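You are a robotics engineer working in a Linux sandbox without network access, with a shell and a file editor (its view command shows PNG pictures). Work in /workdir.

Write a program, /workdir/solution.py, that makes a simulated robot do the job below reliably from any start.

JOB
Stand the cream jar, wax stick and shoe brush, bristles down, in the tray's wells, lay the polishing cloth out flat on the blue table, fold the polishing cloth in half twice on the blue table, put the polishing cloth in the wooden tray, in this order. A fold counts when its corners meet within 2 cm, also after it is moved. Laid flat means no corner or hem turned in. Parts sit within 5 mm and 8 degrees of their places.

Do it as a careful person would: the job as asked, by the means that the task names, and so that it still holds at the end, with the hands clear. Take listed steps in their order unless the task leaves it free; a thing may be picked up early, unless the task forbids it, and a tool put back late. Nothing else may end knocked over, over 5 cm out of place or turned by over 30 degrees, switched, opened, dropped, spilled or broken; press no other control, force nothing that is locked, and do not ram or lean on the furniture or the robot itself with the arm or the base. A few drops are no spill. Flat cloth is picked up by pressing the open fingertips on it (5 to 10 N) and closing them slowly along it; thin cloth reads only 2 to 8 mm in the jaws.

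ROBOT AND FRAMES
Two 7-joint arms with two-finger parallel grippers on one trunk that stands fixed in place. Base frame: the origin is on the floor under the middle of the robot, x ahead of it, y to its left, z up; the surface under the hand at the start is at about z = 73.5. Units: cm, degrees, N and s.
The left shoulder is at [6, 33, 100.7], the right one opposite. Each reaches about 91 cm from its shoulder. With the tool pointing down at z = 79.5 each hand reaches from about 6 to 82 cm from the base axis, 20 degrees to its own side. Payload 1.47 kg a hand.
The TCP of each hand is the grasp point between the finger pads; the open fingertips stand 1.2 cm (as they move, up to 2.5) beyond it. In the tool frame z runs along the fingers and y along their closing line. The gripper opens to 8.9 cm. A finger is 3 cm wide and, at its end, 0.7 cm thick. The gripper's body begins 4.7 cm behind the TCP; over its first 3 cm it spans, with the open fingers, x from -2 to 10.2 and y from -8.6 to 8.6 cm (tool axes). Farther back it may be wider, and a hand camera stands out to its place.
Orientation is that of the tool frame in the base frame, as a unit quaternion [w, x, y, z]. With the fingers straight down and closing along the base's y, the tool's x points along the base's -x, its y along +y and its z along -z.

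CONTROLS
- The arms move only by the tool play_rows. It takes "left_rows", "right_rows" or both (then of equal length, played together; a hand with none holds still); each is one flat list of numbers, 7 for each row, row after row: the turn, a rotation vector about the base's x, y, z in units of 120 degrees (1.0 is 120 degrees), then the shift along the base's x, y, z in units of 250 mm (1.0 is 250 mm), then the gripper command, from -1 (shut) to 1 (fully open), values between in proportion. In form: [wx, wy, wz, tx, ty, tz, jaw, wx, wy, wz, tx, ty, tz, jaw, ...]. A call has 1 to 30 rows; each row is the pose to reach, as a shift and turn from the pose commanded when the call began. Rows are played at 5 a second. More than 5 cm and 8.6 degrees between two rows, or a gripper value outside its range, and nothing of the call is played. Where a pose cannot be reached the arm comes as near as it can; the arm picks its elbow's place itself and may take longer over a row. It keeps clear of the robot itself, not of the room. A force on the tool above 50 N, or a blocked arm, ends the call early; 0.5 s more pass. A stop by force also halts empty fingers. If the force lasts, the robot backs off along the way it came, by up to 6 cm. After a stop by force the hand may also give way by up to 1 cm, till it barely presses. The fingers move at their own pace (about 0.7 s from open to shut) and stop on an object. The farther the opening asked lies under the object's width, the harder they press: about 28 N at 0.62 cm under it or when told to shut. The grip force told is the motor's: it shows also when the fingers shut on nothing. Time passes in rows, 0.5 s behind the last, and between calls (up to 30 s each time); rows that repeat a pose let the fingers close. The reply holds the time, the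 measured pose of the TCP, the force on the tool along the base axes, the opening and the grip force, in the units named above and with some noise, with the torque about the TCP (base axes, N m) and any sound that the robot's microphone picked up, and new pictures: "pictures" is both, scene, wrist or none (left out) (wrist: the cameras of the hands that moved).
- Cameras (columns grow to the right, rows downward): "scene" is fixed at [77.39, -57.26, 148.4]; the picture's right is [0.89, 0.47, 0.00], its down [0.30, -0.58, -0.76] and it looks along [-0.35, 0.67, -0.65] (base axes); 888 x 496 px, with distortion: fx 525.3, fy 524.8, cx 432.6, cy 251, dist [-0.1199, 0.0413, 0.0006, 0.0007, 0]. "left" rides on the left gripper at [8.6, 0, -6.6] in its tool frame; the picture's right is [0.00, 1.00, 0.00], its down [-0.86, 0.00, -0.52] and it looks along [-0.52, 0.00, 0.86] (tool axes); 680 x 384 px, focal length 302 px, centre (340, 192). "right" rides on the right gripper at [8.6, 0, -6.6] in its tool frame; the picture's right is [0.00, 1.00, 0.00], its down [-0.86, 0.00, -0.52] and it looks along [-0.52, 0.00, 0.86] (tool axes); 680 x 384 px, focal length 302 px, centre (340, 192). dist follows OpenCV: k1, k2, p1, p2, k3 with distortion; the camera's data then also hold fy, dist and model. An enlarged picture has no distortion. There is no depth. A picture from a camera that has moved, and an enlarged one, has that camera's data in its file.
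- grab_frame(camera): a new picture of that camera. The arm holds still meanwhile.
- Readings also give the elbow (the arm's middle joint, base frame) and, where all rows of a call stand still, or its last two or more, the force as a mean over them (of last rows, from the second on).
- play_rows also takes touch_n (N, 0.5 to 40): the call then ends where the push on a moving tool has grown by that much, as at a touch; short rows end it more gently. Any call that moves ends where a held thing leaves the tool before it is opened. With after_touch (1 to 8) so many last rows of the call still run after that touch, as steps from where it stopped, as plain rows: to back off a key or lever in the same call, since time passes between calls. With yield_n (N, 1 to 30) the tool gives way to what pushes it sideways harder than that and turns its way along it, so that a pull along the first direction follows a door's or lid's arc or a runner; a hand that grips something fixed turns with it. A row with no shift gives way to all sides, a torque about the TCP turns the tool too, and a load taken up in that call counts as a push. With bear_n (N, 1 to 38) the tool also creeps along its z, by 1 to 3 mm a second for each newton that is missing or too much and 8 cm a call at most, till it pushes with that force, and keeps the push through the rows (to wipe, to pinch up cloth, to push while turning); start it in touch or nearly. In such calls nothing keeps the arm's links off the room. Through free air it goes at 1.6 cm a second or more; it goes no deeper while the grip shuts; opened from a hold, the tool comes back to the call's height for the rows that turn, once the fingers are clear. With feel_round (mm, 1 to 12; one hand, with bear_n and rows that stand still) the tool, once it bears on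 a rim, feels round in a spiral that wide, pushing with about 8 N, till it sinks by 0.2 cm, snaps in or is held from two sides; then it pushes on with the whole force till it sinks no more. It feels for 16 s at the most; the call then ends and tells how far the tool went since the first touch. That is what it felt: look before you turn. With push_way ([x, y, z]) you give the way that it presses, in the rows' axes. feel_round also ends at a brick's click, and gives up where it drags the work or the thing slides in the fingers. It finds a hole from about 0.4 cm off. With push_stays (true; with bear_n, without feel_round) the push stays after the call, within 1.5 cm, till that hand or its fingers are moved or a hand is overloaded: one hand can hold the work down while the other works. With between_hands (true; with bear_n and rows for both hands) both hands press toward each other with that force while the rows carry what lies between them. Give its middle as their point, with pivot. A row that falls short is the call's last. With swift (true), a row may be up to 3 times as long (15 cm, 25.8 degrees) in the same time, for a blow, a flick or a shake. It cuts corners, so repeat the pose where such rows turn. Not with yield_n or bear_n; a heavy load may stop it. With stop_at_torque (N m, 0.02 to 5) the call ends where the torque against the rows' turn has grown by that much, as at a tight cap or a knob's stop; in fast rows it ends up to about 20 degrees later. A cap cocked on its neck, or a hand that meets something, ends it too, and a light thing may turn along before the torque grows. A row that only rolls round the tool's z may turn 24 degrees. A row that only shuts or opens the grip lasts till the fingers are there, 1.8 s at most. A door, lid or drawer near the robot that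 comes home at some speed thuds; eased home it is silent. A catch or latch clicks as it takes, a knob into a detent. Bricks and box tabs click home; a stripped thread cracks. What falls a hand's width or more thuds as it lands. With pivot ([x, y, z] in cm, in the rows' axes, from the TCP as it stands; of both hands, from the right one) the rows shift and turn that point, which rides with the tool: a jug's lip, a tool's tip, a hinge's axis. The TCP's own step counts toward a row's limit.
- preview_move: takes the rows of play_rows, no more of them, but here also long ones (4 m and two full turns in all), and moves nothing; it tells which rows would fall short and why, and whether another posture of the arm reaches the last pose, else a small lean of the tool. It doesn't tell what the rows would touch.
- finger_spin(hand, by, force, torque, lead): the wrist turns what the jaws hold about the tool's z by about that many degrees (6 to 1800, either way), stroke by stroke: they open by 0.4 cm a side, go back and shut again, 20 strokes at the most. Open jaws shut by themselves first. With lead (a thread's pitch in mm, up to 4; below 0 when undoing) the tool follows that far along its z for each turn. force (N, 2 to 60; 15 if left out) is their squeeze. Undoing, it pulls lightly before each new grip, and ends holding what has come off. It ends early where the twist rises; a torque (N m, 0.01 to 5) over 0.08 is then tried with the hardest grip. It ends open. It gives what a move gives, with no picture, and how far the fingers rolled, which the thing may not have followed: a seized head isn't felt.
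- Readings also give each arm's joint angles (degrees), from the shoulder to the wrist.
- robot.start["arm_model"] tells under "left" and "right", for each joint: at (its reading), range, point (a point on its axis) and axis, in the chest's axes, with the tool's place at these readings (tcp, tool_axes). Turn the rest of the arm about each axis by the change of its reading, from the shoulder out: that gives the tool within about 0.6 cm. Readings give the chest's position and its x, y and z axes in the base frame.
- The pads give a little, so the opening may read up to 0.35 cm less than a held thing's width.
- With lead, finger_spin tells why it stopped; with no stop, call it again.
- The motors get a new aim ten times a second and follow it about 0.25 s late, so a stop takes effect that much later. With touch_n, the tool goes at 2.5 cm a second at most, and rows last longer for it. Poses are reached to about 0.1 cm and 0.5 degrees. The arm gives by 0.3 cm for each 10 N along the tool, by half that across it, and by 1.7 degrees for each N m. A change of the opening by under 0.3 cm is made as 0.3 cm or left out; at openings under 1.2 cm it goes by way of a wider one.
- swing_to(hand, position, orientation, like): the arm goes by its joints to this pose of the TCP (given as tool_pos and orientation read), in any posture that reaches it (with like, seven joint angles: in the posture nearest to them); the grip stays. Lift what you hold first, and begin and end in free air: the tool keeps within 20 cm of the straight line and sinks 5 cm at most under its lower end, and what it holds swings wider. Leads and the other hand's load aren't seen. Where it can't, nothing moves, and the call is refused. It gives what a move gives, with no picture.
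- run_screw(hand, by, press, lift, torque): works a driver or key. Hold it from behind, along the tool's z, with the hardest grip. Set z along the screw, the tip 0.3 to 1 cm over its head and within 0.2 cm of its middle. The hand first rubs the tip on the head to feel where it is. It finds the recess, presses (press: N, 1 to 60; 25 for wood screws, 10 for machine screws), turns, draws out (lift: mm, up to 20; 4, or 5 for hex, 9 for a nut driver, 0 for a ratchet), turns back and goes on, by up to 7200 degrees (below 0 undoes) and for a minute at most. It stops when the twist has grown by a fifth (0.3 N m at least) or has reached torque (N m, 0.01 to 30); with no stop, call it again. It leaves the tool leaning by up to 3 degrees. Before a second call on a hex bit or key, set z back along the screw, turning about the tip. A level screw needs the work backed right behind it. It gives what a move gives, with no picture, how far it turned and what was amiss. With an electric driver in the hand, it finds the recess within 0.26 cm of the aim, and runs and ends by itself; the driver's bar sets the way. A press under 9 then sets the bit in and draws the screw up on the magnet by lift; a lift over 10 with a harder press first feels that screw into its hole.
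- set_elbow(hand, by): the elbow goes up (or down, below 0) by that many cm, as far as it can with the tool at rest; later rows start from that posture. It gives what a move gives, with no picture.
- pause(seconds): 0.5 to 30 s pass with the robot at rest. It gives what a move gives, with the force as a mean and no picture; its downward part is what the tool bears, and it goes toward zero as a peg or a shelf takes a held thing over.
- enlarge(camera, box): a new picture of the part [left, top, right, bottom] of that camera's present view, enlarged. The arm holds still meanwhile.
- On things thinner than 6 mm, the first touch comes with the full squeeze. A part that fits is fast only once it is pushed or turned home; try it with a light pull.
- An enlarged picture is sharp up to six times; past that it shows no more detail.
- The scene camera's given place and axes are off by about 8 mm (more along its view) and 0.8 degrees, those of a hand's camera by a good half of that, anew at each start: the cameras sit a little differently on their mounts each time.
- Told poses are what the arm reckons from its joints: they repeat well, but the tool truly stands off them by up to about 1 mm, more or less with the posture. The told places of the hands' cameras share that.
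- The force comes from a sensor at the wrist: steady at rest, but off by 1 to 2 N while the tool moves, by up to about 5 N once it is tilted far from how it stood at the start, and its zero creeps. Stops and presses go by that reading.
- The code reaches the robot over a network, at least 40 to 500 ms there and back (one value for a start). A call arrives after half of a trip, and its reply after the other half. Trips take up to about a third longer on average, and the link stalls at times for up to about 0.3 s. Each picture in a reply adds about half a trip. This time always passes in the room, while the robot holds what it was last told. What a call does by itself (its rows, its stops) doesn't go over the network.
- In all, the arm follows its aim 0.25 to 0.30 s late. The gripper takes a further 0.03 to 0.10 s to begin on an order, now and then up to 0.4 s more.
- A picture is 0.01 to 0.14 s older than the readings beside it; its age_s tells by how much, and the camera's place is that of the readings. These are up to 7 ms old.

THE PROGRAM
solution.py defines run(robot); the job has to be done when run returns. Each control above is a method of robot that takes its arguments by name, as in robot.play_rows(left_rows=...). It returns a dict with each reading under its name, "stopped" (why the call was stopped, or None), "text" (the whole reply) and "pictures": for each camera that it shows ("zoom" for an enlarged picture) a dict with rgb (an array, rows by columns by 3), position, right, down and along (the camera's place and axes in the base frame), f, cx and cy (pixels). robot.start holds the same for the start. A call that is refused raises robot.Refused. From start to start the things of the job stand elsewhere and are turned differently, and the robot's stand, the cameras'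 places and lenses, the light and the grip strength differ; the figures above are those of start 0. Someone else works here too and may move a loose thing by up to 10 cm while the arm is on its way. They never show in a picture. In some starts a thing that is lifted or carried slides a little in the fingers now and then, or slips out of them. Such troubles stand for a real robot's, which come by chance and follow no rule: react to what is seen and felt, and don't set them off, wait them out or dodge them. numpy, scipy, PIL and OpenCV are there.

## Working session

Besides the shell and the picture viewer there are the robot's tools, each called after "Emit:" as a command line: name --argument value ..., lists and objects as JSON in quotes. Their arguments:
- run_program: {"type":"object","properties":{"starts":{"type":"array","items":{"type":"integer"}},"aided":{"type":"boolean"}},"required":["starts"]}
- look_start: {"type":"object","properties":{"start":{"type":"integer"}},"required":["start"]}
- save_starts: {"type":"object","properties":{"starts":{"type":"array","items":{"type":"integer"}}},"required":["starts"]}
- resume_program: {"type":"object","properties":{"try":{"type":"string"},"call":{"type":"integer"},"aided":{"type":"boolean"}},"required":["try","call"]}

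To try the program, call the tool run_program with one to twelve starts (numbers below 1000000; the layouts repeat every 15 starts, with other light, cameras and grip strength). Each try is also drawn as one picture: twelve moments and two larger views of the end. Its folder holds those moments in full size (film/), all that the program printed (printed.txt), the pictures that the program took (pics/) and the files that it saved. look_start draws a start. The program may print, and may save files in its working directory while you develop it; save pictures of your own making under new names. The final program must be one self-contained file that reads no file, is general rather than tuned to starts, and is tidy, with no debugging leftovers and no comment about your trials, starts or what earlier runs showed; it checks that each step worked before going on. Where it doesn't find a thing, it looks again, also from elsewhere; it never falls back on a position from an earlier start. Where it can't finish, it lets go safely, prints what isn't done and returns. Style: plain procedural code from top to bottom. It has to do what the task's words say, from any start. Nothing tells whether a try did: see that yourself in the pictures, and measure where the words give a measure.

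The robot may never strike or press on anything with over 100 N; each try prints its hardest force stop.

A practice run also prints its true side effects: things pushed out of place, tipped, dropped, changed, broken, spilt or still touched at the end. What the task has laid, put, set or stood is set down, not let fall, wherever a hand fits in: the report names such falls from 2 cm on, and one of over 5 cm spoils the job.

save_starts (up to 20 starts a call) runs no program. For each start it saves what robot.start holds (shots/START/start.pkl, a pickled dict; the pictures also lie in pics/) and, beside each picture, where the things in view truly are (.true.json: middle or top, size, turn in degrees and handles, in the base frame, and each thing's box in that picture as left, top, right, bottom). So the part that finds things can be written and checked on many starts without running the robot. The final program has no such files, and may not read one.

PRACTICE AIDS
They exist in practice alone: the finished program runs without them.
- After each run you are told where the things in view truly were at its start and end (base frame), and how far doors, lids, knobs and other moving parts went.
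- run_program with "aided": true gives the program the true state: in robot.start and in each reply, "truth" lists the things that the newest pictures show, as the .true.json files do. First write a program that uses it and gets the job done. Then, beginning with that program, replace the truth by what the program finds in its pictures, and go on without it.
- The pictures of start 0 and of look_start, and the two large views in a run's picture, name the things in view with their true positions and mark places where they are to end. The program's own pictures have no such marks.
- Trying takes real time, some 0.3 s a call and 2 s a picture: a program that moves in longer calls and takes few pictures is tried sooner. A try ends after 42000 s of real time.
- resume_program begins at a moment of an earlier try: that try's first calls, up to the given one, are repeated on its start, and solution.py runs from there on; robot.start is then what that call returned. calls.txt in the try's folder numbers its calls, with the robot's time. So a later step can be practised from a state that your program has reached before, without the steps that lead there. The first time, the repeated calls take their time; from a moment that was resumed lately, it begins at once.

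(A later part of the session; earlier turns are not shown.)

View /workdir/tmp/a.png

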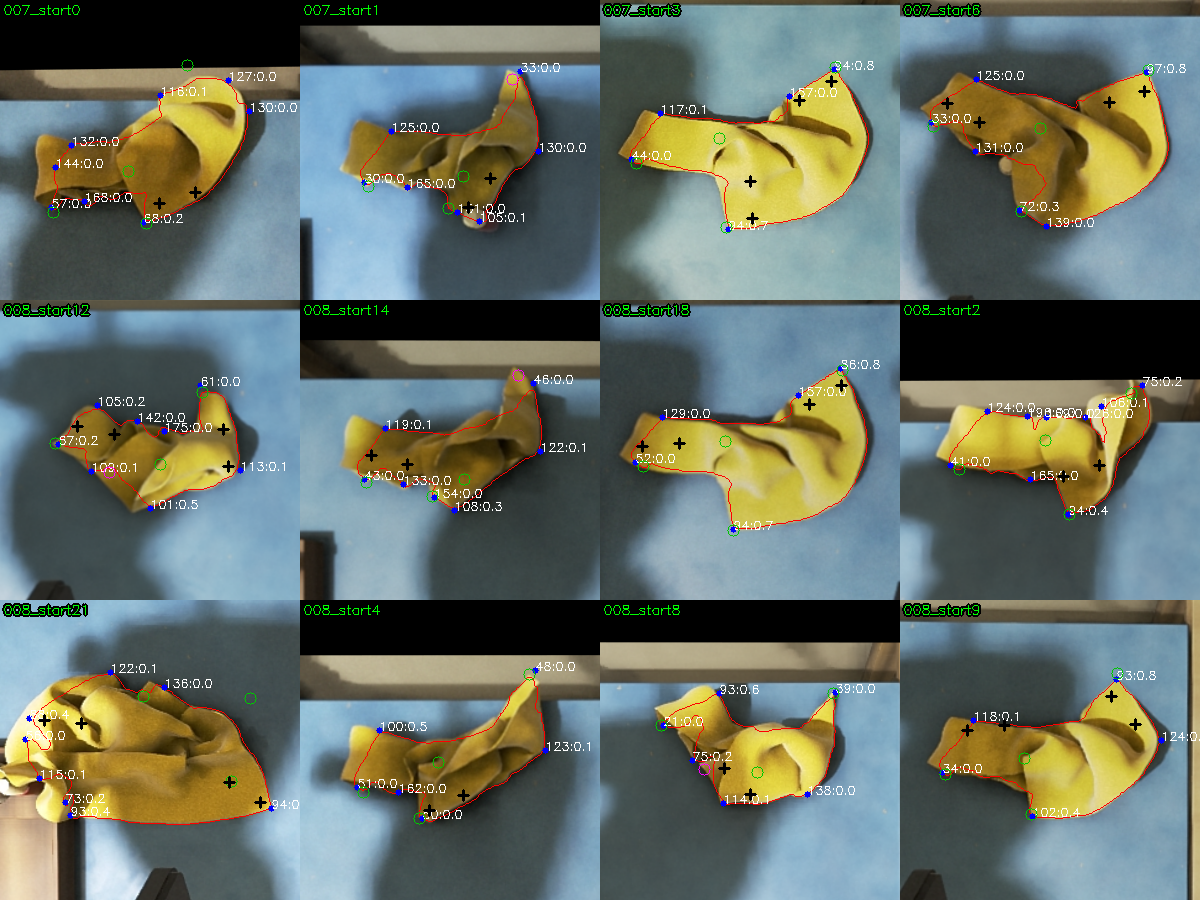

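```bash
cd /workdir && cat build.py && wc -l src/* && cat src/a_core.py
```

```text
import sys,glob,re
parts=sorted(glob.glob('src/[a-y]_*.py'))
mode=sys.argv[1] if len(sys.argv)>1 else 'dbg'
txt=''.join(open(p).read() for p in parts)
open('sol_lib.py','w').write(txt)
if mode=='final':
    txt=''.join(l for l in txt.splitlines(True) if not l.rstrip().endswith('#DBG'))
    txt=re.sub(r'\n{4,}','\n\n\n',txt)
elif mode!='dbg': txt+='\n\n'+open(mode).read()
open('solution.py','w').write(txt)
compile(txt,'solution.py','exec')
  280 src/a_core.py
  391 src/b_vision.py
  352 src/c_items.py
   66 src/d_cloth.py
  213 src/e_spread.py
   21 src/y_main.py
 1323 total
"""Stand the jar, wax stick and brush in the tray; spread, fold and stow the cloth.

Lengths are in cm and angles in degrees, in the robot's base frame.  A hand pose is
(position, heading of the tool's x axis, lean), where the lean is a horizontal vector
that tells which way and by how many degrees the fingers point off the vertical.
"""
from itertools import product

import cv2
import numpy as np
from scipy import ndimage
from scipy.optimize import least_squares
from scipy.spatial.transform import Rotation
import time, pickle  #DBG
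np.set_printoptions(precision=2, suppress=True, linewidth=200)  #DBG

HANDS = ("left", "right")
OTHER = {"left": "right", "right": "left"}
SIDE = {"left": 1.0, "right": -1.0}
SHOULDER = {"left": np.array([6.0, 33.0, 100.7]), "right": np.array([6.0, -33.0, 100.7])}
ARM_LENGTH, WRIST_BACK, WRIST_ASIDE = 64.9, 24.7, 7.6
FULL_OPEN = 8.89
CAMERA_IN_TOOL = np.array([8.6, 0.0, -6.6])
CAMERA_PITCH = 31.0
UP = np.array([0.0, 0.0, 1.0])

TRAY_SIZE, TRAY_HEIGHT, TRAY_FLOOR = (27.0, 20.0), 2.6, 0.6
BAY_MIDDLE, BAY_SIZE = np.array([-3.5, 0.0]), 18.8
WELLS = {"cream jar": np.array([9.75, -3.05]), "wax stick": np.array([9.75, -7.8]),
         "shoe brush": np.array([9.75, 4.75])}
CLOTH_SIZE = 30.0

S = {}
LOG = [None]  #DBG
def note(*a):  #DBG
    if LOG[0] is None: LOG[0] = open('log.txt', 'w'); LOG.append(time.time())  #DBG
    print('[%.0f/%.0f #%d]' % (S.get('now', {}).get('t', 0), time.time() - LOG[1], S.get('calls', 0)), *[round(float(x), 2) if isinstance(x, (float, np.floating)) else x for x in a], file=LOG[0], flush=True)  #DBG
def tr(name, key=None):  #DBG
    for t in S.get('truth', []):  #DBG
        if t['name'] == name and (key is None or key in t): return t if key is None else t[key]  #DBG


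# ---------------------------------------------------------------- geometry

def unit(v):
    v = np.asarray(v, float)
    return v / np.maximum(np.linalg.norm(v, axis=-1, keepdims=True), 1e-9)


def length(v):
    return np.linalg.norm(v, axis=-1)


def way(angle):
    return np.array([np.cos(np.radians(angle)), np.sin(np.radians(angle))])


def angle_of(v):
    return float(np.degrees(np.arctan2(v[1], v[0])))


def nearest_turn(angle, to, period=360.0):
    return angle + period * round((to - angle) / period)


def at_height(xy, height):
    """The point at this height over the table."""
    return np.array([xy[0], xy[1], S["z"] + height])


def about(axis, angle):
    return Rotation.from_rotvec(np.radians(angle) * np.asarray(axis, float)).as_matrix()


def rectangle(middle, size):
    return np.asarray(middle) + np.array([[-1, -1], [1, -1], [1, 1], [-1, 1]]) * np.asarray(size) / 2


def circle(middle, radius, count=24):
    return np.asarray(middle) + radius * way(np.arange(count) * 360 / count).T


def lathe(*rings):
    return np.vstack([np.c_[circle((0, 0), radius, 20), np.full(20, z)] for radius, z in rings])


def tool_axes(heading, lean):
    leaning = Rotation.from_rotvec(np.radians([lean[1], -lean[0], 0.0])).as_matrix()
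    return leaning @ about(UP, heading) @ np.diag([1.0, -1.0, -1.0])


def heading_and_lean(axes, near):
    z = axes[:, 2]
    lean = unit(z[:2]) * np.degrees(np.arctan2(length(z[:2]), -z[2]))
    x = Rotation.from_rotvec(np.radians([-lean[1], lean[0], 0.0])).apply(axes[:, 0])
    return nearest_turn(angle_of(x), near), lean


def pose(position, heading, lean=(0.0, 0.0)):
    return np.array(position, float), float(heading), np.array(lean, float)


def shifted(hand_pose, by):
    return pose(hand_pose[0] + by, hand_pose[1], hand_pose[2])


def tip_length(opening):
    """How far the fingertips stand beyond the TCP."""
    return float(np.interp(opening, [0, 1.5, 3, 5, 7, 8.9], [2.45, 2.5, 2.47, 2.3, 1.87, 1.25]))


def outward(hand, point):
    return angle_of(np.asarray(point)[:2] - SHOULDER[hand][:2])


def spare_reach(hand, hand_pose):
    """How much arm length is left at this pose; below zero it is out of reach."""
    position, heading, lean = hand_pose
    if abs(heading - outward(hand, position)) > 158:
        return -99.0
    z = tool_axes(heading, lean)[:, 2]
    arm = position - WRIST_BACK * z - SHOULDER[hand]
    along = arm @ z
    return ARM_LENGTH - np.hypot(along, length(arm - along * z) - WRIST_ASIDE)


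def reaching(hand, position, heading, lean=(0.0, 0.0), spare=1.0):
    """This pose, with the fingers leaning outward as far as is needed to reach it."""
    for extra in range(0, 60, 2):
        candidate = pose(position, heading, np.array(lean) + extra * way(outward(hand, position)))
        if spare_reach(hand, candidate) >= spare:
            break
    return candidate


# ---------------------------------------------------------------- room for the hand

def finger_points(width):
    tip = tip_length(width)
    return np.array([[x, side * (width / 2 + y), tip - back] for side in (-1, 1) for x in (-1.5, 0, 1.5)
                     for back, thick in ((0, 0.7), (1.5, 1.1), (3, 1.5), (5, 2.2)) for y in (0, thick)])


def body_points(width):
    knuckles = [[x, y * (width / 2 + 4.2), -4.7] for x in (-2, 2) for y in (-1, -0.6, 0, 0.6, 1)]
    camera = [[x, y, z] for x in (6, 8, 10.2) for y in (-4.7, -2.3, 0, 2.3, 4.7) for z in (-4.7, -8)]
    return np.vstack([knuckles, camera, lathe((5.6, -8.0), (5.6, -15.0), (5.6, -25.0))[::2]])


def in_base(points, hand_pose):
    return hand_pose[0] + points @ tool_axes(*hand_pose[1:]).T


def intrusions(points):
    """How deep each point is in the space kept for things behind, left of and right of the table."""
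    x, y, height = points[:, 0], points[:, 1], points[:, 2] - S["z"]
    (_, right), (far, left) = S["table"]
    return np.array([np.minimum(x - far, 2.0 * (height - 18.5)),
                     np.minimum(y - left - 5.5, 8.0 + 1.5 * np.maximum(x - far + 26.0, 0.0) - height),
                     np.minimum(right - 4.0 - y, 14.0 - height)])


def kept_clear(hand_pose, width):
    """This pose, pushed back toward the table as far as the hand intrudes on the surroundings."""
    if S["table"] is None:
        return hand_pose
    behind, left, right = np.maximum(intrusions(in_base(body_points(width), hand_pose)).max(1), 0.0)
    return shifted(hand_pose, [-behind, right - left, 0.0])


# ---------------------------------------------------------------- motion

def tcp(hand):
    return np.array(S["now"][hand + "_tool_pos"], float)


def axes_now(hand):
    w, x, y, z = S["now"][hand + "_orientation"]
    return Rotation.from_quat([x, y, z, w]).as_matrix()


def pose_now(hand):
    roll = SIDE[hand] * S["now"][hand + "_joint angles"][6]
    return pose(tcp(hand), *heading_and_lean(axes_now(hand), outward(hand, tcp(hand)) + roll))


def opening(hand):
    return float(S["now"][hand + "_grip_width"])


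def force(hand):
    return np.array(S["now"][hand + "_ft_force"], float)


def jaw_command(width):
    return float(np.clip(2 * width / FULL_OPEN - 1, -1, 1))


def play(rows, **options):
    """Play rows for one or both hands; tells whether the call was stopped early."""
    flat = {hand + "_rows": [float(v) for row in own for v in row] for hand, own in rows.items()}
    S["now"] = S["robot"].play_rows(pictures="none", **flat, **options)
    S['calls'] = S.get('calls', 0) + 1; S['truth'] = S['now'].get('truth', [])  #DBG
    for l in S['now']['text'].split('\n'):  #DBG
        if not l.startswith(('t:', 'left_', 'right_', 'chest')) and 'joints allow' not in l and 'as much as was asked' not in l and 'stops so far' not in l: note('   !!', l[:230])  #DBG
    return bool(S["now"]["stopped"])


def spaced(paths, step):
    """The hands' paths with poses put in between, in step with each other and near enough to be rows."""
    track = {hand: [pose_now(hand)] for hand in paths}
    for leg in zip(*paths.values()):
        starts = [own[-1] for own in track.values()]
        count = max(max(length(b[0] - a[0]) / step, np.hypot(b[1] - a[1], length(b[2] - a[2])) / 7.8)
                    for a, b in zip(starts, leg))
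        count = max(1, int(np.ceil(count - 1e-6)))
        for own, a, b in zip(track.values(), starts, leg):
            own += [tuple(u + (v - u) * (i + 1) / count for u, v in zip(a, b)) for i in range(count)]
    return track


def move(paths, step=4.0, widths=None, settle=1, **options):
    """Take each hand through its list of poses, in step; tells whether it was stopped."""
    S["width"].update(widths or {})
    track = spaced({hand: [kept_clear(own, S["width"][hand]) for own in poses[1:]]
                    for hand, poses in spaced(paths, step).items()}, min(step + 0.5, 4.9))
    for hand in paths:
        track[hand] += [track[hand][-1]] * settle
    for first in range(0, len(track[hand]) - 1, 30):
        rows = {}
        for hand, own in track.items():
            origin, back = own[first][0], tool_axes(*own[first][1:]).T
            rows[hand] = [[*Rotation.from_matrix(tool_axes(h, lean) @ back).as_rotvec(degrees=True) / 120,
                           *(p - origin) / 25, jaw_command(S["width"][hand])]
                          for p, h, lean in own[first + 1:first + 31]]
        if play(rows, **options):
            return True
    return False


def go(hand, *poses, width=None, **options):
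    return move({hand: list(poses)}, widths=None if width is None else {hand: width}, **options)


def set_jaws(widths, rows=1, wait=2, **options):
    """Open or shut the fingers over so many rows, with the hands at rest."""
    ramp = {hand: np.linspace(opening(hand), width, rows + 1)[1:] for hand, width in widths.items()}
    S["width"].update(widths)
    return play({hand: [[0] * 6 + [jaw_command(w)] for w in [*own, *[own[-1]] * wait]]
                 for hand, own in ramp.items()}, **options)


def touch_down(hand, depth, push=3.0, step=0.3):
    """Lower the hand by at most this depth; tells whether it met something."""
    return go(hand, shifted(pose_now(hand), -depth * UP), step=step, settle=0, touch_n=push)


def parked(hand):
    return pose([36.0, SIDE[hand] * 42.0, S["z"] + 32.0], SIDE[hand] * 10.0)


def raised(hand, height):
    """The present pose, lifted to at least this height over the table."""
    position, heading, lean = pose_now(hand)
    return reaching(hand, at_height(position, max(height, position[2] - S["z"])), heading, lean, spare=0.3)


def park(*hands):
    hands = [hand for hand in hands if length(tcp(hand) - parked(hand)[0]) > 2]
    if hands:
        move({hand: [raised(hand, 18.0), parked(hand)] for hand in hands}, step=4.8, settle=0)


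def travel(targets, widths=None, height=14.0):
    """Bring empty hands to these poses, keeping above the things on the table."""
    paths = {}
    for hand, target in targets.items():
        over = reaching(hand, at_height(target[0], max(height, target[0][2] - S["z"])), *target[1:], spare=0.3)
        paths[hand] = [raised(hand, height), over, target]
    return move(paths, step=4.8, widths=widths)
```

```bash
cd /workdir && cat src/b_vision.py
```

```text
# ---------------------------------------------------------------- cameras

def take_picture(hand):
    """A picture from a hand's camera, with what is needed to measure in it."""
    reply = S["robot"].grab_frame(camera=hand)
    S['calls'] = S.get('calls', 0) + 1; S['truth'] = reply.get('truth', [])  #DBG
    return prepare(reply["pictures"][hand], hand, opening(hand))


def prepare(raw, hand, width):
    rgb = np.ascontiguousarray(raw["rgb"])
    picture = {"hand": hand, "width": width, "rgb": rgb, "f": raw["f"],
               "centre": np.array([raw["cx"], raw["cy"]]) - 0.5,
               "told_place": np.array(raw["position"], float),
               "told_axes": np.array([raw["right"], raw["down"], raw["along"]], float)}
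    picture["log"] = np.log(cv2.GaussianBlur(rgb.astype(np.float32), (0, 0), 0.8) + 12)
    picture["clear"] = ~finger_mask(picture)
    picture['n'] = S.get('calls', 0)  #DBG
    return picture


def camera_of(picture, mount=None):
    """The camera's place and axes, corrected for how it sits on its mount."""
    mount = S["mount"][picture["hand"]] if mount is None else mount
    turn = Rotation.from_rotvec(np.radians(mount[3:])).as_matrix()
    return picture["told_place"] + mount[:3] @ picture["told_axes"], turn @ picture["told_axes"]


def project(picture, points, mount=None):
    place, axes = camera_of(picture, mount)
    seen = (np.asarray(points) - place) @ axes.T
    return seen[..., :2] / np.maximum(seen[..., 2:], 0.1) * picture["f"] + picture["centre"]


def on_level(picture, pixels, height):
    """Where the rays through these pixels meet the level at this height over the table."""
    place, axes = camera_of(picture)
    flat = (np.asarray(pixels, float) - picture["centre"]) / picture["f"]
    rays = flat @ axes[:2] + axes[2]
    return place + rays * (S["z"] + height - place[2]) / np.minimum(rays[..., 2:], -0.05)


def sample(image, pixels):
    """The image's values at these pixels; zero outside it."""
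    grid = np.asarray(pixels, np.float32).reshape(-1, pixels.shape[-2], 2)
    values = cv2.remap(np.asarray(image, np.float32), grid, None, cv2.INTER_LINEAR)
    return values.reshape(pixels.shape[:-1] + image.shape[2:])


def hull_mask(picture, points, grow=0):
    mask = np.zeros(picture["rgb"].shape[:2], np.uint8)
    pixels = np.clip(project(picture, points), -3000, 3000)
    cv2.fillConvexPoly(mask, cv2.convexHull(np.round(pixels).astype(np.int32)), 1)
    return (cv2.dilate(mask, np.ones((2 * grow + 1,) * 2, np.uint8)) if grow else mask) > 0


def finger_mask(picture):
    """The pixels that the camera's own fingers may cover."""
    right, down, along = picture["told_axes"]
    sin, cos = np.sin(np.radians(CAMERA_PITCH)), np.cos(np.radians(CAMERA_PITCH))
    axes = np.array([-cos * down - sin * along, right, cos * along - sin * down])
    half, tip = picture["width"] / 2, tip_length(picture["width"])
    mask = np.zeros(picture["rgb"].shape[:2], bool)
    for side in (-1, 1):
        finger = np.array([[x, side * (half + y), tip - back] for x in (-1.5, 1.45)
                           for back, thick in ((0.1, 0.6), (1.5, 1.1), (5.0, 1.9), (6.2, 2.6)) for y in (0, thick)])
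        mask |= hull_mask(picture, picture["told_place"] + (finger - CAMERA_IN_TOOL) @ axes,
                          grow=4 if S["mount"][picture["hand"]].any() else 16)
    return mask


def view_pose(xy, height, heading=0.0, slant=0.0):
    """The pose whose camera looks at this spot from this height, slanting back by so much."""
    lean = (CAMERA_PITCH - slant) * way(heading)
    place = at_height(np.asarray(xy[:2]) + height * np.tan(np.radians(slant)) * way(heading), height)
    return pose(place - tool_axes(heading, lean) @ CAMERA_IN_TOOL, heading, lean)


def hues(picture):
    """Per pixel: how much redder than green, and how much greener than blue."""
    log = picture["log"]
    return log[..., 0] - log[..., 1], log[..., 1] - log[..., 2]


def measure_cast(picture):
    """The camera's colour cast, from how the lit blue table looks in it."""
    warm, yellow = hues(picture)
    blue = picture["clear"] & (warm < -0.07) & (yellow < 0.12)
    if blue.sum() < 3000:
        return np.zeros(2)
    lit = blue & (picture["log"][..., 2] >= np.percentile(picture["log"][..., 2][blue], 60))
    return (np.array([np.median(warm[lit]), np.median(yellow[lit])]) - [-0.23, -0.12]) * [0.4, 0.9]


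def colours(picture):
    """Masks of the blue table, the yellow cloth, red, wood and pale things."""
    if "blue" not in picture:
        cast = S["cast"][picture["hand"]]
        warm, yellow = (hue - part for hue, part in zip(hues(picture), cast))
        clear = picture["clear"]
        picture["blue"] = clear & (warm < -0.035) & (yellow < 0.25)
        picture["red"] = clear & (warm > 0.12) & (warm - yellow > 0.2)
        picture["cloth"] = clear & (yellow > 0.45 + 0.45 * np.maximum(warm, 0))
        picture["not blue"] = clear & (yellow > 0.24)
        rest = clear & ~picture["blue"] & ~picture["cloth"] & ~picture["red"]
        picture["pale"] = rest & (warm < 0.13) & (yellow < 0.36) & (picture["log"][..., 1] > 4.2)
        picture["wood"] = rest & (warm > 0.04) & (yellow > 0.14)
    return picture


def find_edges(picture, points, tangents, reach):
    """Look across a model's edge for the picture's edge: its pixels, normals and strength."""
    pixels = project(picture, points)
    along = unit(project(picture, points + 0.05 * tangents) - pixels)
    normals = along[:, ::-1] * [1, -1]
    steps = np.arange(-reach - 1.0, reach + 1.01, 0.5)
    lines = pixels[:, None] + normals[:, None] * steps[:, None]
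    profile = sum(sample(picture["log"], lines + k * along[:, None]) for k in (-1.5, 0, 1.5)) / 3
    slope = np.diff(np.exp(profile / 2), axis=1)
    grey = slope.mean(2, keepdims=True)
    slope = np.hypot(grey[..., 0], 1.5 * length(slope - grey))
    middles = (steps[1:] + steps[:-1]) / 2
    peaks = (slope[:, 1:-1] >= slope[:, :-2]) & (slope[:, 1:-1] >= slope[:, 2:])
    best = np.argmax(peaks * slope[:, 1:-1] * np.exp(-0.7 * (middles[1:-1] / reach) ** 2), axis=1) + 1
    before, peak, after = (slope[np.arange(len(best)), best + k] for k in (-1, 0, 1))
    offset = middles[best] + 0.25 * np.clip((after - before) / np.maximum(2 * peak - before - after, 1e-6), -1, 1)
    seen = sample(picture["clear"], lines).min(1) > 0.99
    strength = np.clip((peak - 0.04) / 0.12, 0, 1) * peaks.any(1)
    return pixels + normals * offset[:, None], normals, np.where(seen, strength, -1.0)


# ---------------------------------------------------------------- table and tray

def outline(corners, spacing):
    """Points along a closed polygon, with its direction at each."""
    points, tangents = [], []
    for a, b in zip(corners, np.roll(corners, -1, 0)):
        count = max(1, int(round(length(b - a) / spacing)))
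        points += [a + (b - a) * (i + 0.5) / count for i in range(count)]
        tangents += [unit(b - a)] * count
    return np.array(points), np.array(tangents)


def tray_rims():
    rims = [outline(rectangle((0, 0), TRAY_SIZE), 1.0), outline(rectangle(BAY_MIDDLE, (BAY_SIZE,) * 2), 1.0),
            outline(rectangle(WELLS["shoe brush"], (3.8, 8.9)), 0.5),
            outline(circle(WELLS["cream jar"], 2.37), 1.0), outline(circle(WELLS["wax stick"], 1.27, 16), 1.0)]
    return [np.pad(np.vstack(part), ((0, 0), (0, 1))) for part in zip(*rims)]


def on_tray(points, height=TRAY_HEIGHT, tray=None):
    """Base coordinates of points that are given along the tray's own axes."""
    x, y, turn = S["tray"] if tray is None else tray
    points = np.asarray(points, float)[..., :2]
    return points @ about(UP, turn).T[:2] + [x, y, S["z"] + height]


def map_points(low, high, cell, height):
    xs, ys = np.arange(low[0], high[0], cell), np.arange(low[1], high[1], cell)
    return np.stack(np.broadcast_arrays(xs[:, None], ys[None], S["z"] + height), -1)


def search_tray(pictures):
    """The tray's rough place and turn: where its rims meet the most edges."""
    cell = 0.25
    grid = map_points((25, -55), (95, 55), cell, TRAY_HEIGHT)
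    slopes, seen = 0.0, 0.0
    for picture in pictures:
        pixels = project(picture, grid)
        clear = ndimage.minimum_filter(sample(picture["clear"], pixels), 7) > 0.99
        level = cv2.GaussianBlur(sample(picture["log"][..., 0], pixels), (0, 0), 1.0)
        slope = np.stack(np.gradient(level), -1)
        slopes = slopes + slope / np.hypot(length(slope), 0.04)[..., None] * clear[..., None]
        seen = seen + clear
    slopes = slopes / np.maximum(seen, 1)[..., None]
    points, tangents = tray_rims()
    outside = np.abs(points[:, :2] / TRAY_SIZE).max(1) > 0.499
    best = (-np.inf, None)
    for turn in np.arange(-180, 180, 2.0):
        spin = about(UP, turn)[:2, :2]
        cells = np.round(points[:, :2] @ spin.T / cell).astype(int) + 70
        normals = (tangents[:, [1, 0]] * [1, -1]) @ spin.T * np.where(outside, -1, 1)[:, None]
        kernel = np.zeros((141, 141, 2), np.float32)
        np.add.at(kernel, tuple(cells.T), normals)
        score = sum(cv2.filter2D(slopes[..., k].astype(np.float32), -1, kernel[..., k],
                                 borderType=cv2.BORDER_CONSTANT) for k in (0, 1))
        if score.max() > best[0]:
            best = (score.max(), [*grid[np.unravel_index(score.argmax(), score.shape)][:2], turn])
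    note('search_tray', best[0] / len(points), np.array(best[1]))  #DBG
    return np.array(best[1])


def fit_tray(pictures, tray, calibrate=False, reaches=(6, 4, 2.5, 2)):
    """Refine the tray's place, and the cameras' mounts if asked; also tells the share that fits."""
    points, tangents = tray_rims()
    hands = sorted({picture["hand"] for picture in pictures}) if calibrate else []
    start = np.concatenate([tray, *[S["mount"][hand] for hand in hands]])
    values = start.copy()

    def misfit(trial):
        mounts = {hand: trial[3 + 6 * i:9 + 6 * i] for i, hand in enumerate(hands)}
        rims = on_tray(points, tray=trial[:3])
        errors = [((project(picture, rims, mounts.get(picture["hand"])) - found) * normals).sum(1)
                  * np.maximum(strength, 0) for picture, (found, normals, strength) in zip(pictures, edges)]
        return np.concatenate([*errors, 0.1 * (trial[:3] - start[:3]), trial[3:]])

    for reach in reaches:
        rims, turned = on_tray(points, tray=values[:3]), tangents @ about(UP, values[2]).T
        edges = [find_edges(picture, rims, turned, reach) for picture in pictures]
        values = least_squares(misfit, values, loss="cauchy", f_scale=reach / 4, max_nfev=12).x
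        S["mount"].update({hand: values[3 + 6 * i:9 + 6 * i] for i, hand in enumerate(hands)})
    strength = np.concatenate([edge[2] for edge in edges])
    fits = (np.abs(misfit(values)[:len(strength)]) < 1.0) & (strength > 0.5)
    return values[:3], fits.sum() / max((strength >= 0).sum(), 40)


def measure_table(pictures):
    """The blue table's lowest and highest x and y."""
    grid = map_points((20, -70), (105, 70), 0.4, 0.0)
    blue = np.any([sample(colours(picture)["blue"], project(picture, grid)) > 0.5 for picture in pictures], 0)
    labels, count = ndimage.label(ndimage.binary_opening(blue, iterations=2))
    if not count:
        return None
    spots = grid[labels == np.argmax(np.bincount(labels[labels > 0]))][:, :2]
    return np.percentile(spots, [0.1, 99.9], axis=0) + [[-0.2], [0.2]]


# ---------------------------------------------------------------- finding the three things
# A thing's frame is (middle of its foot, its axes).

def rounded_block(size, radius, low, high):
    corners = rectangle((0, 0), np.array(size) - 2 * radius)
    return np.vstack([lathe((0.4 * radius, low), (radius, low + 0.6 * radius), (radius, high - radius),
                            (0.75 * radius, high - 0.3 * radius), (0.1 * radius, high))[::2] + [*corner, 0]
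                      for corner in corners])


# The convex parts of each thing, from the top down; the colour is that of the part named by "tinted".
THINGS = {
    "cream jar": {"width": 4.4, "span": 4.4, "height": 4.0, "grip": 3.1, "colour": "pale", "tinted": 0,
                  "parts": [lathe((2.25, 3.95)), lathe((2.2, 0.0), (2.25, 3.95))]},
    "wax stick": {"width": 2.2, "span": 2.2, "height": 5.8, "grip": 3.0, "colour": "red", "tinted": 1,
                  "parts": [lathe((0.93, 3.9), (0.93, 5.2), (0.58, 5.8)), lathe((1.1, 0.0), (1.1, 3.9))]},
    "shoe brush": {"width": 3.4, "span": 8.5, "height": 3.5, "grip": 2.8, "colour": "wood", "tinted": 0,
                   "parts": [rounded_block((8.5, 3.43), 0.6, 1.7, 3.5),
                             np.vstack([np.c_[rectangle((0, 0), (7.9, 2.9)), [z] * 4] for z in (0.0, 1.7)])]},
}


def placed(points, frame):
    return frame[0] + np.asarray(points) @ frame[1].T


def middle_of(name, frame):
    return placed(UP * THINGS[name]["height"] / 2, frame)


def silhouette(picture, points, count=48):
    """Points along the outline of a convex body as this picture shows it, with directions."""
    order = cv2.convexHull(project(picture, points).astype(np.float32), returnPoints=False)[:, 0]
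    corners = points[np.append(order, order[0])]
    run = np.append(0, np.cumsum(length(np.diff(project(picture, corners), axis=0))))
    marks = (np.arange(count) + 0.5) * run[-1] / count
    side = np.clip(np.searchsorted(run, marks) - 1, 0, len(order) - 1)
    share = ((marks - run[side]) / np.maximum(run[side + 1] - run[side], 1e-6))[:, None]
    return corners[side] * (1 - share) + corners[side + 1] * share, unit(corners[side + 1] - corners[side])


def appearance(name, picture, frame, hidden=0.0):
    """The thing's visible edges, as points and directions, and the pixels that should have its colour."""
    covered, edges, masks = np.zeros_like(picture["clear"]), [], []
    for part in THINGS[name]["parts"]:
        body = placed(np.maximum(part, [-9, -9, hidden]), frame)
        points, tangents = silhouette(picture, body)
        edges.append(np.c_[points, tangents][sample(covered, project(picture, points)) < 0.5])
        masks.append(hull_mask(picture, body) & ~covered & picture["clear"])
        covered |= hull_mask(picture, body, grow=1)
    return *np.hsplit(np.vstack(edges), 2), masks[THINGS[name]["tinted"]]


def agreement(name, picture, frame, hidden=0.0):
    """How well the picture shows the thing at this frame, by edges all round it and by colour: 0 to 1."""
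    points, tangents, tinted = appearance(name, picture, frame, hidden)
    middle, pixels = middle_of(name, frame), project(picture, points)
    tolerance = max(1.4, 0.08 * picture["f"] / length(middle - picture["told_place"]))
    found, _, strength = find_edges(picture, points, tangents, tolerance + 1)
    fits = (length(found - pixels) < tolerance) & (strength > 0.4)
    sectors = np.floor(np.arctan2(*(pixels - pixels.mean(0)).T) * 4 / np.pi) % 8
    shares = sorted(fits[own].mean() for own in [(sectors == k) & (strength >= 0) for k in range(8)] if own.sum() > 1)
    if len(shares) < 3:
        return 0.0
    coloured = colours(picture)[THINGS[name]["colour"]][tinted].sum() / max(tinted.sum(), 10)
    return (np.mean(shares) + np.mean(shares[:(len(shares) + 1) // 3])) / 2 * min(1.0, 0.15 + coloured / 0.5)


def fit_thing(name, pictures, frame, shifts, turns=(), slack=0.8, hidden=0.0):
    """Move a thing's frame along and about these axes till its outline fits; also tells how well."""
    shifts, turns = np.reshape(shifts, (-1, 3)), np.reshape(turns, (-1, 3))
    middle = middle_of(name, frame)

    def moved(values):
        turn = Rotation.from_rotvec(values[len(shifts):] @ turns / 4).as_matrix()
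        return middle + values[:len(shifts)] @ shifts + turn @ (frame[0] - middle), turn @ frame[1]

    def misfit(values):
        trial = moved(values)
        return np.concatenate([((project(picture, placed(own, trial)) - found) * normals).sum(1)
                               * np.maximum(strength, 0)
                               for picture, own, found, normals, strength in edges] + [0.6 * values])

    values = np.zeros(len(shifts) + len(turns))
    scale = max(picture["f"] / length(middle - picture["told_place"]) for picture in pictures)
    for reach in np.maximum(np.array([1, 0.7, 0.4, 0.2, 0.1]) * slack * scale, 2.0):
        current, edges = moved(values), []
        for picture in pictures:
            points, tangents, _ = appearance(name, picture, current, hidden)
            edges.append((picture, (points - current[0]) @ current[1], *find_edges(picture, points, tangents, reach)))
        values = least_squares(misfit, values, loss="cauchy", f_scale=reach / 4, max_nfev=6).x
    return moved(values), np.mean([agreement(name, picture, moved(values), hidden) for picture in pictures])


def fit_standing(name, pictures, frame, slacks=(0.3, 0.9), hidden=0.0):
    turns = [UP] if name == "shoe brush" else []
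    return max((fit_thing(name, pictures, frame, np.eye(3)[:2], turns, slack, hidden) for slack in slacks),
               key=lambda fit: fit[1])


def over_tray(points, margin=0.0):
    local = (np.asarray(points)[..., :2] - S["tray"][:2]) @ about(UP, S["tray"][2])[:2, :2]
    return (np.abs(local) < np.array(TRAY_SIZE) / 2 + margin).all(-1)


def over_table(points, margin=0.0):
    xy = np.asarray(points)[..., :2]
    return ((xy > S["table"][0] - margin) & (xy < S["table"][1] + margin)).all(-1)


def standing_guesses(name, picture):
    """Frames at which the thing may stand on the table, by its colour and the outline of its top."""
    thing, cell = THINGS[name], 0.2
    mask = colours(picture)[thing["colour"]]
    if name == "wax stick":
        count, _, stats, middles = cv2.connectedComponentsWithStats(mask.astype(np.uint8))
        spots = [on_level(picture, middles[i], 1.8) for i in range(1, count) if stats[i, 4] >= 8]
        return [(at_height(spot, 0), np.eye(3)) for spot in spots if over_table(spot, np.array([0, 4]))][:6]
    grid = map_points(S["table"][0] - 10, S["table"][1] + 10, cell, thing["height"] - 0.2)
    pixels = project(picture, grid)
    level = cv2.GaussianBlur(sample(picture["log"], pixels), (0, 0), 0.8)
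    down, across = np.gradient(level, axis=(0, 1))
    tensor = np.stack([(down * down).sum(-1), (down * across).sum(-1), (across * across).sum(-1)], -1)
    tensor = (tensor / (tensor[..., :1] + tensor[..., 2:] + 0.006)).astype(np.float32)
    inside = sample(mask, pixels)
    top = circle((0, 0), 2.2, 40) if name == "cream jar" else rectangle((0, 0), (8.4, 3.3))
    scores, turns = [], np.arange(0, 180, 6.0 if name == "shoe brush" else 180.0)
    for turn in turns:
        corners = top @ about(UP, turn)[:2, :2].T
        points, tangents = outline(corners, 0.3)
        rim, body = np.zeros((51, 51, 3), np.float32), np.zeros((51, 51), np.float32)
        np.add.at(rim, tuple(np.round(points / cell).astype(int).T + 25),
                  np.c_[tangents[:, 1] ** 2, -2 * tangents[:, 0] * tangents[:, 1], tangents[:, 0] ** 2])
        cv2.fillConvexPoly(body, np.round(0.8 * corners[:, ::-1] / cell).astype(np.int32) + 25, 1.0)
        edge = sum(cv2.filter2D(tensor[..., k], -1, rim[..., k]) for k in range(3)) / len(points)
        scores.append(edge * cv2.filter2D(inside, -1, body / body.sum()))
    score = np.max(scores, 0) * (over_table(grid, np.array([-1, 5])) & ~over_tray(grid))
    peaks = np.argwhere((score == ndimage.maximum_filter(score, 15)) & (score > 0.2))
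    peaks = sorted(map(tuple, peaks), key=lambda peak: -score[peak])[:3]
    return [(at_height(grid[peak], 0), about(UP, turns[np.argmax([s[peak] for s in scores])])) for peak in peaks]


def in_view(picture, point, margin=15):
    pixel = project(picture, point)
    size = np.array(picture["clear"].shape[::-1])
    return bool((pixel > margin).all() and (pixel < size - margin).all()
                and picture["clear"][int(pixel[1]), int(pixel[0])])


def search_thing(name, pictures, least=0.33):
    """The frame of the thing where these pictures show it best, or None."""
    found = []
    for picture in pictures:
        for guess in standing_guesses(name, picture):
            frame, quality = fit_standing(name, [picture], guess)
            others = [other for other in pictures if other is not picture and in_view(other, middle_of(name, frame))]
            if others and quality > 0.3:
                quality = 0.6 * quality + 0.4 * fit_standing(name, others, frame, [0.5])[1]
            misses = sum(length(spot - frame[0]) < 2.0 for spot in S["misses"])
            found += [(frame, quality - 0.1 * ~over_table(frame[0]) - 0.15 * misses)] if quality > least else []
    note('search', name, *[(f[0][:2], round(float(q), 2)) for f, q in found])  #DBG
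    return max(found, key=lambda fit: fit[1], default=[None])[0]
```

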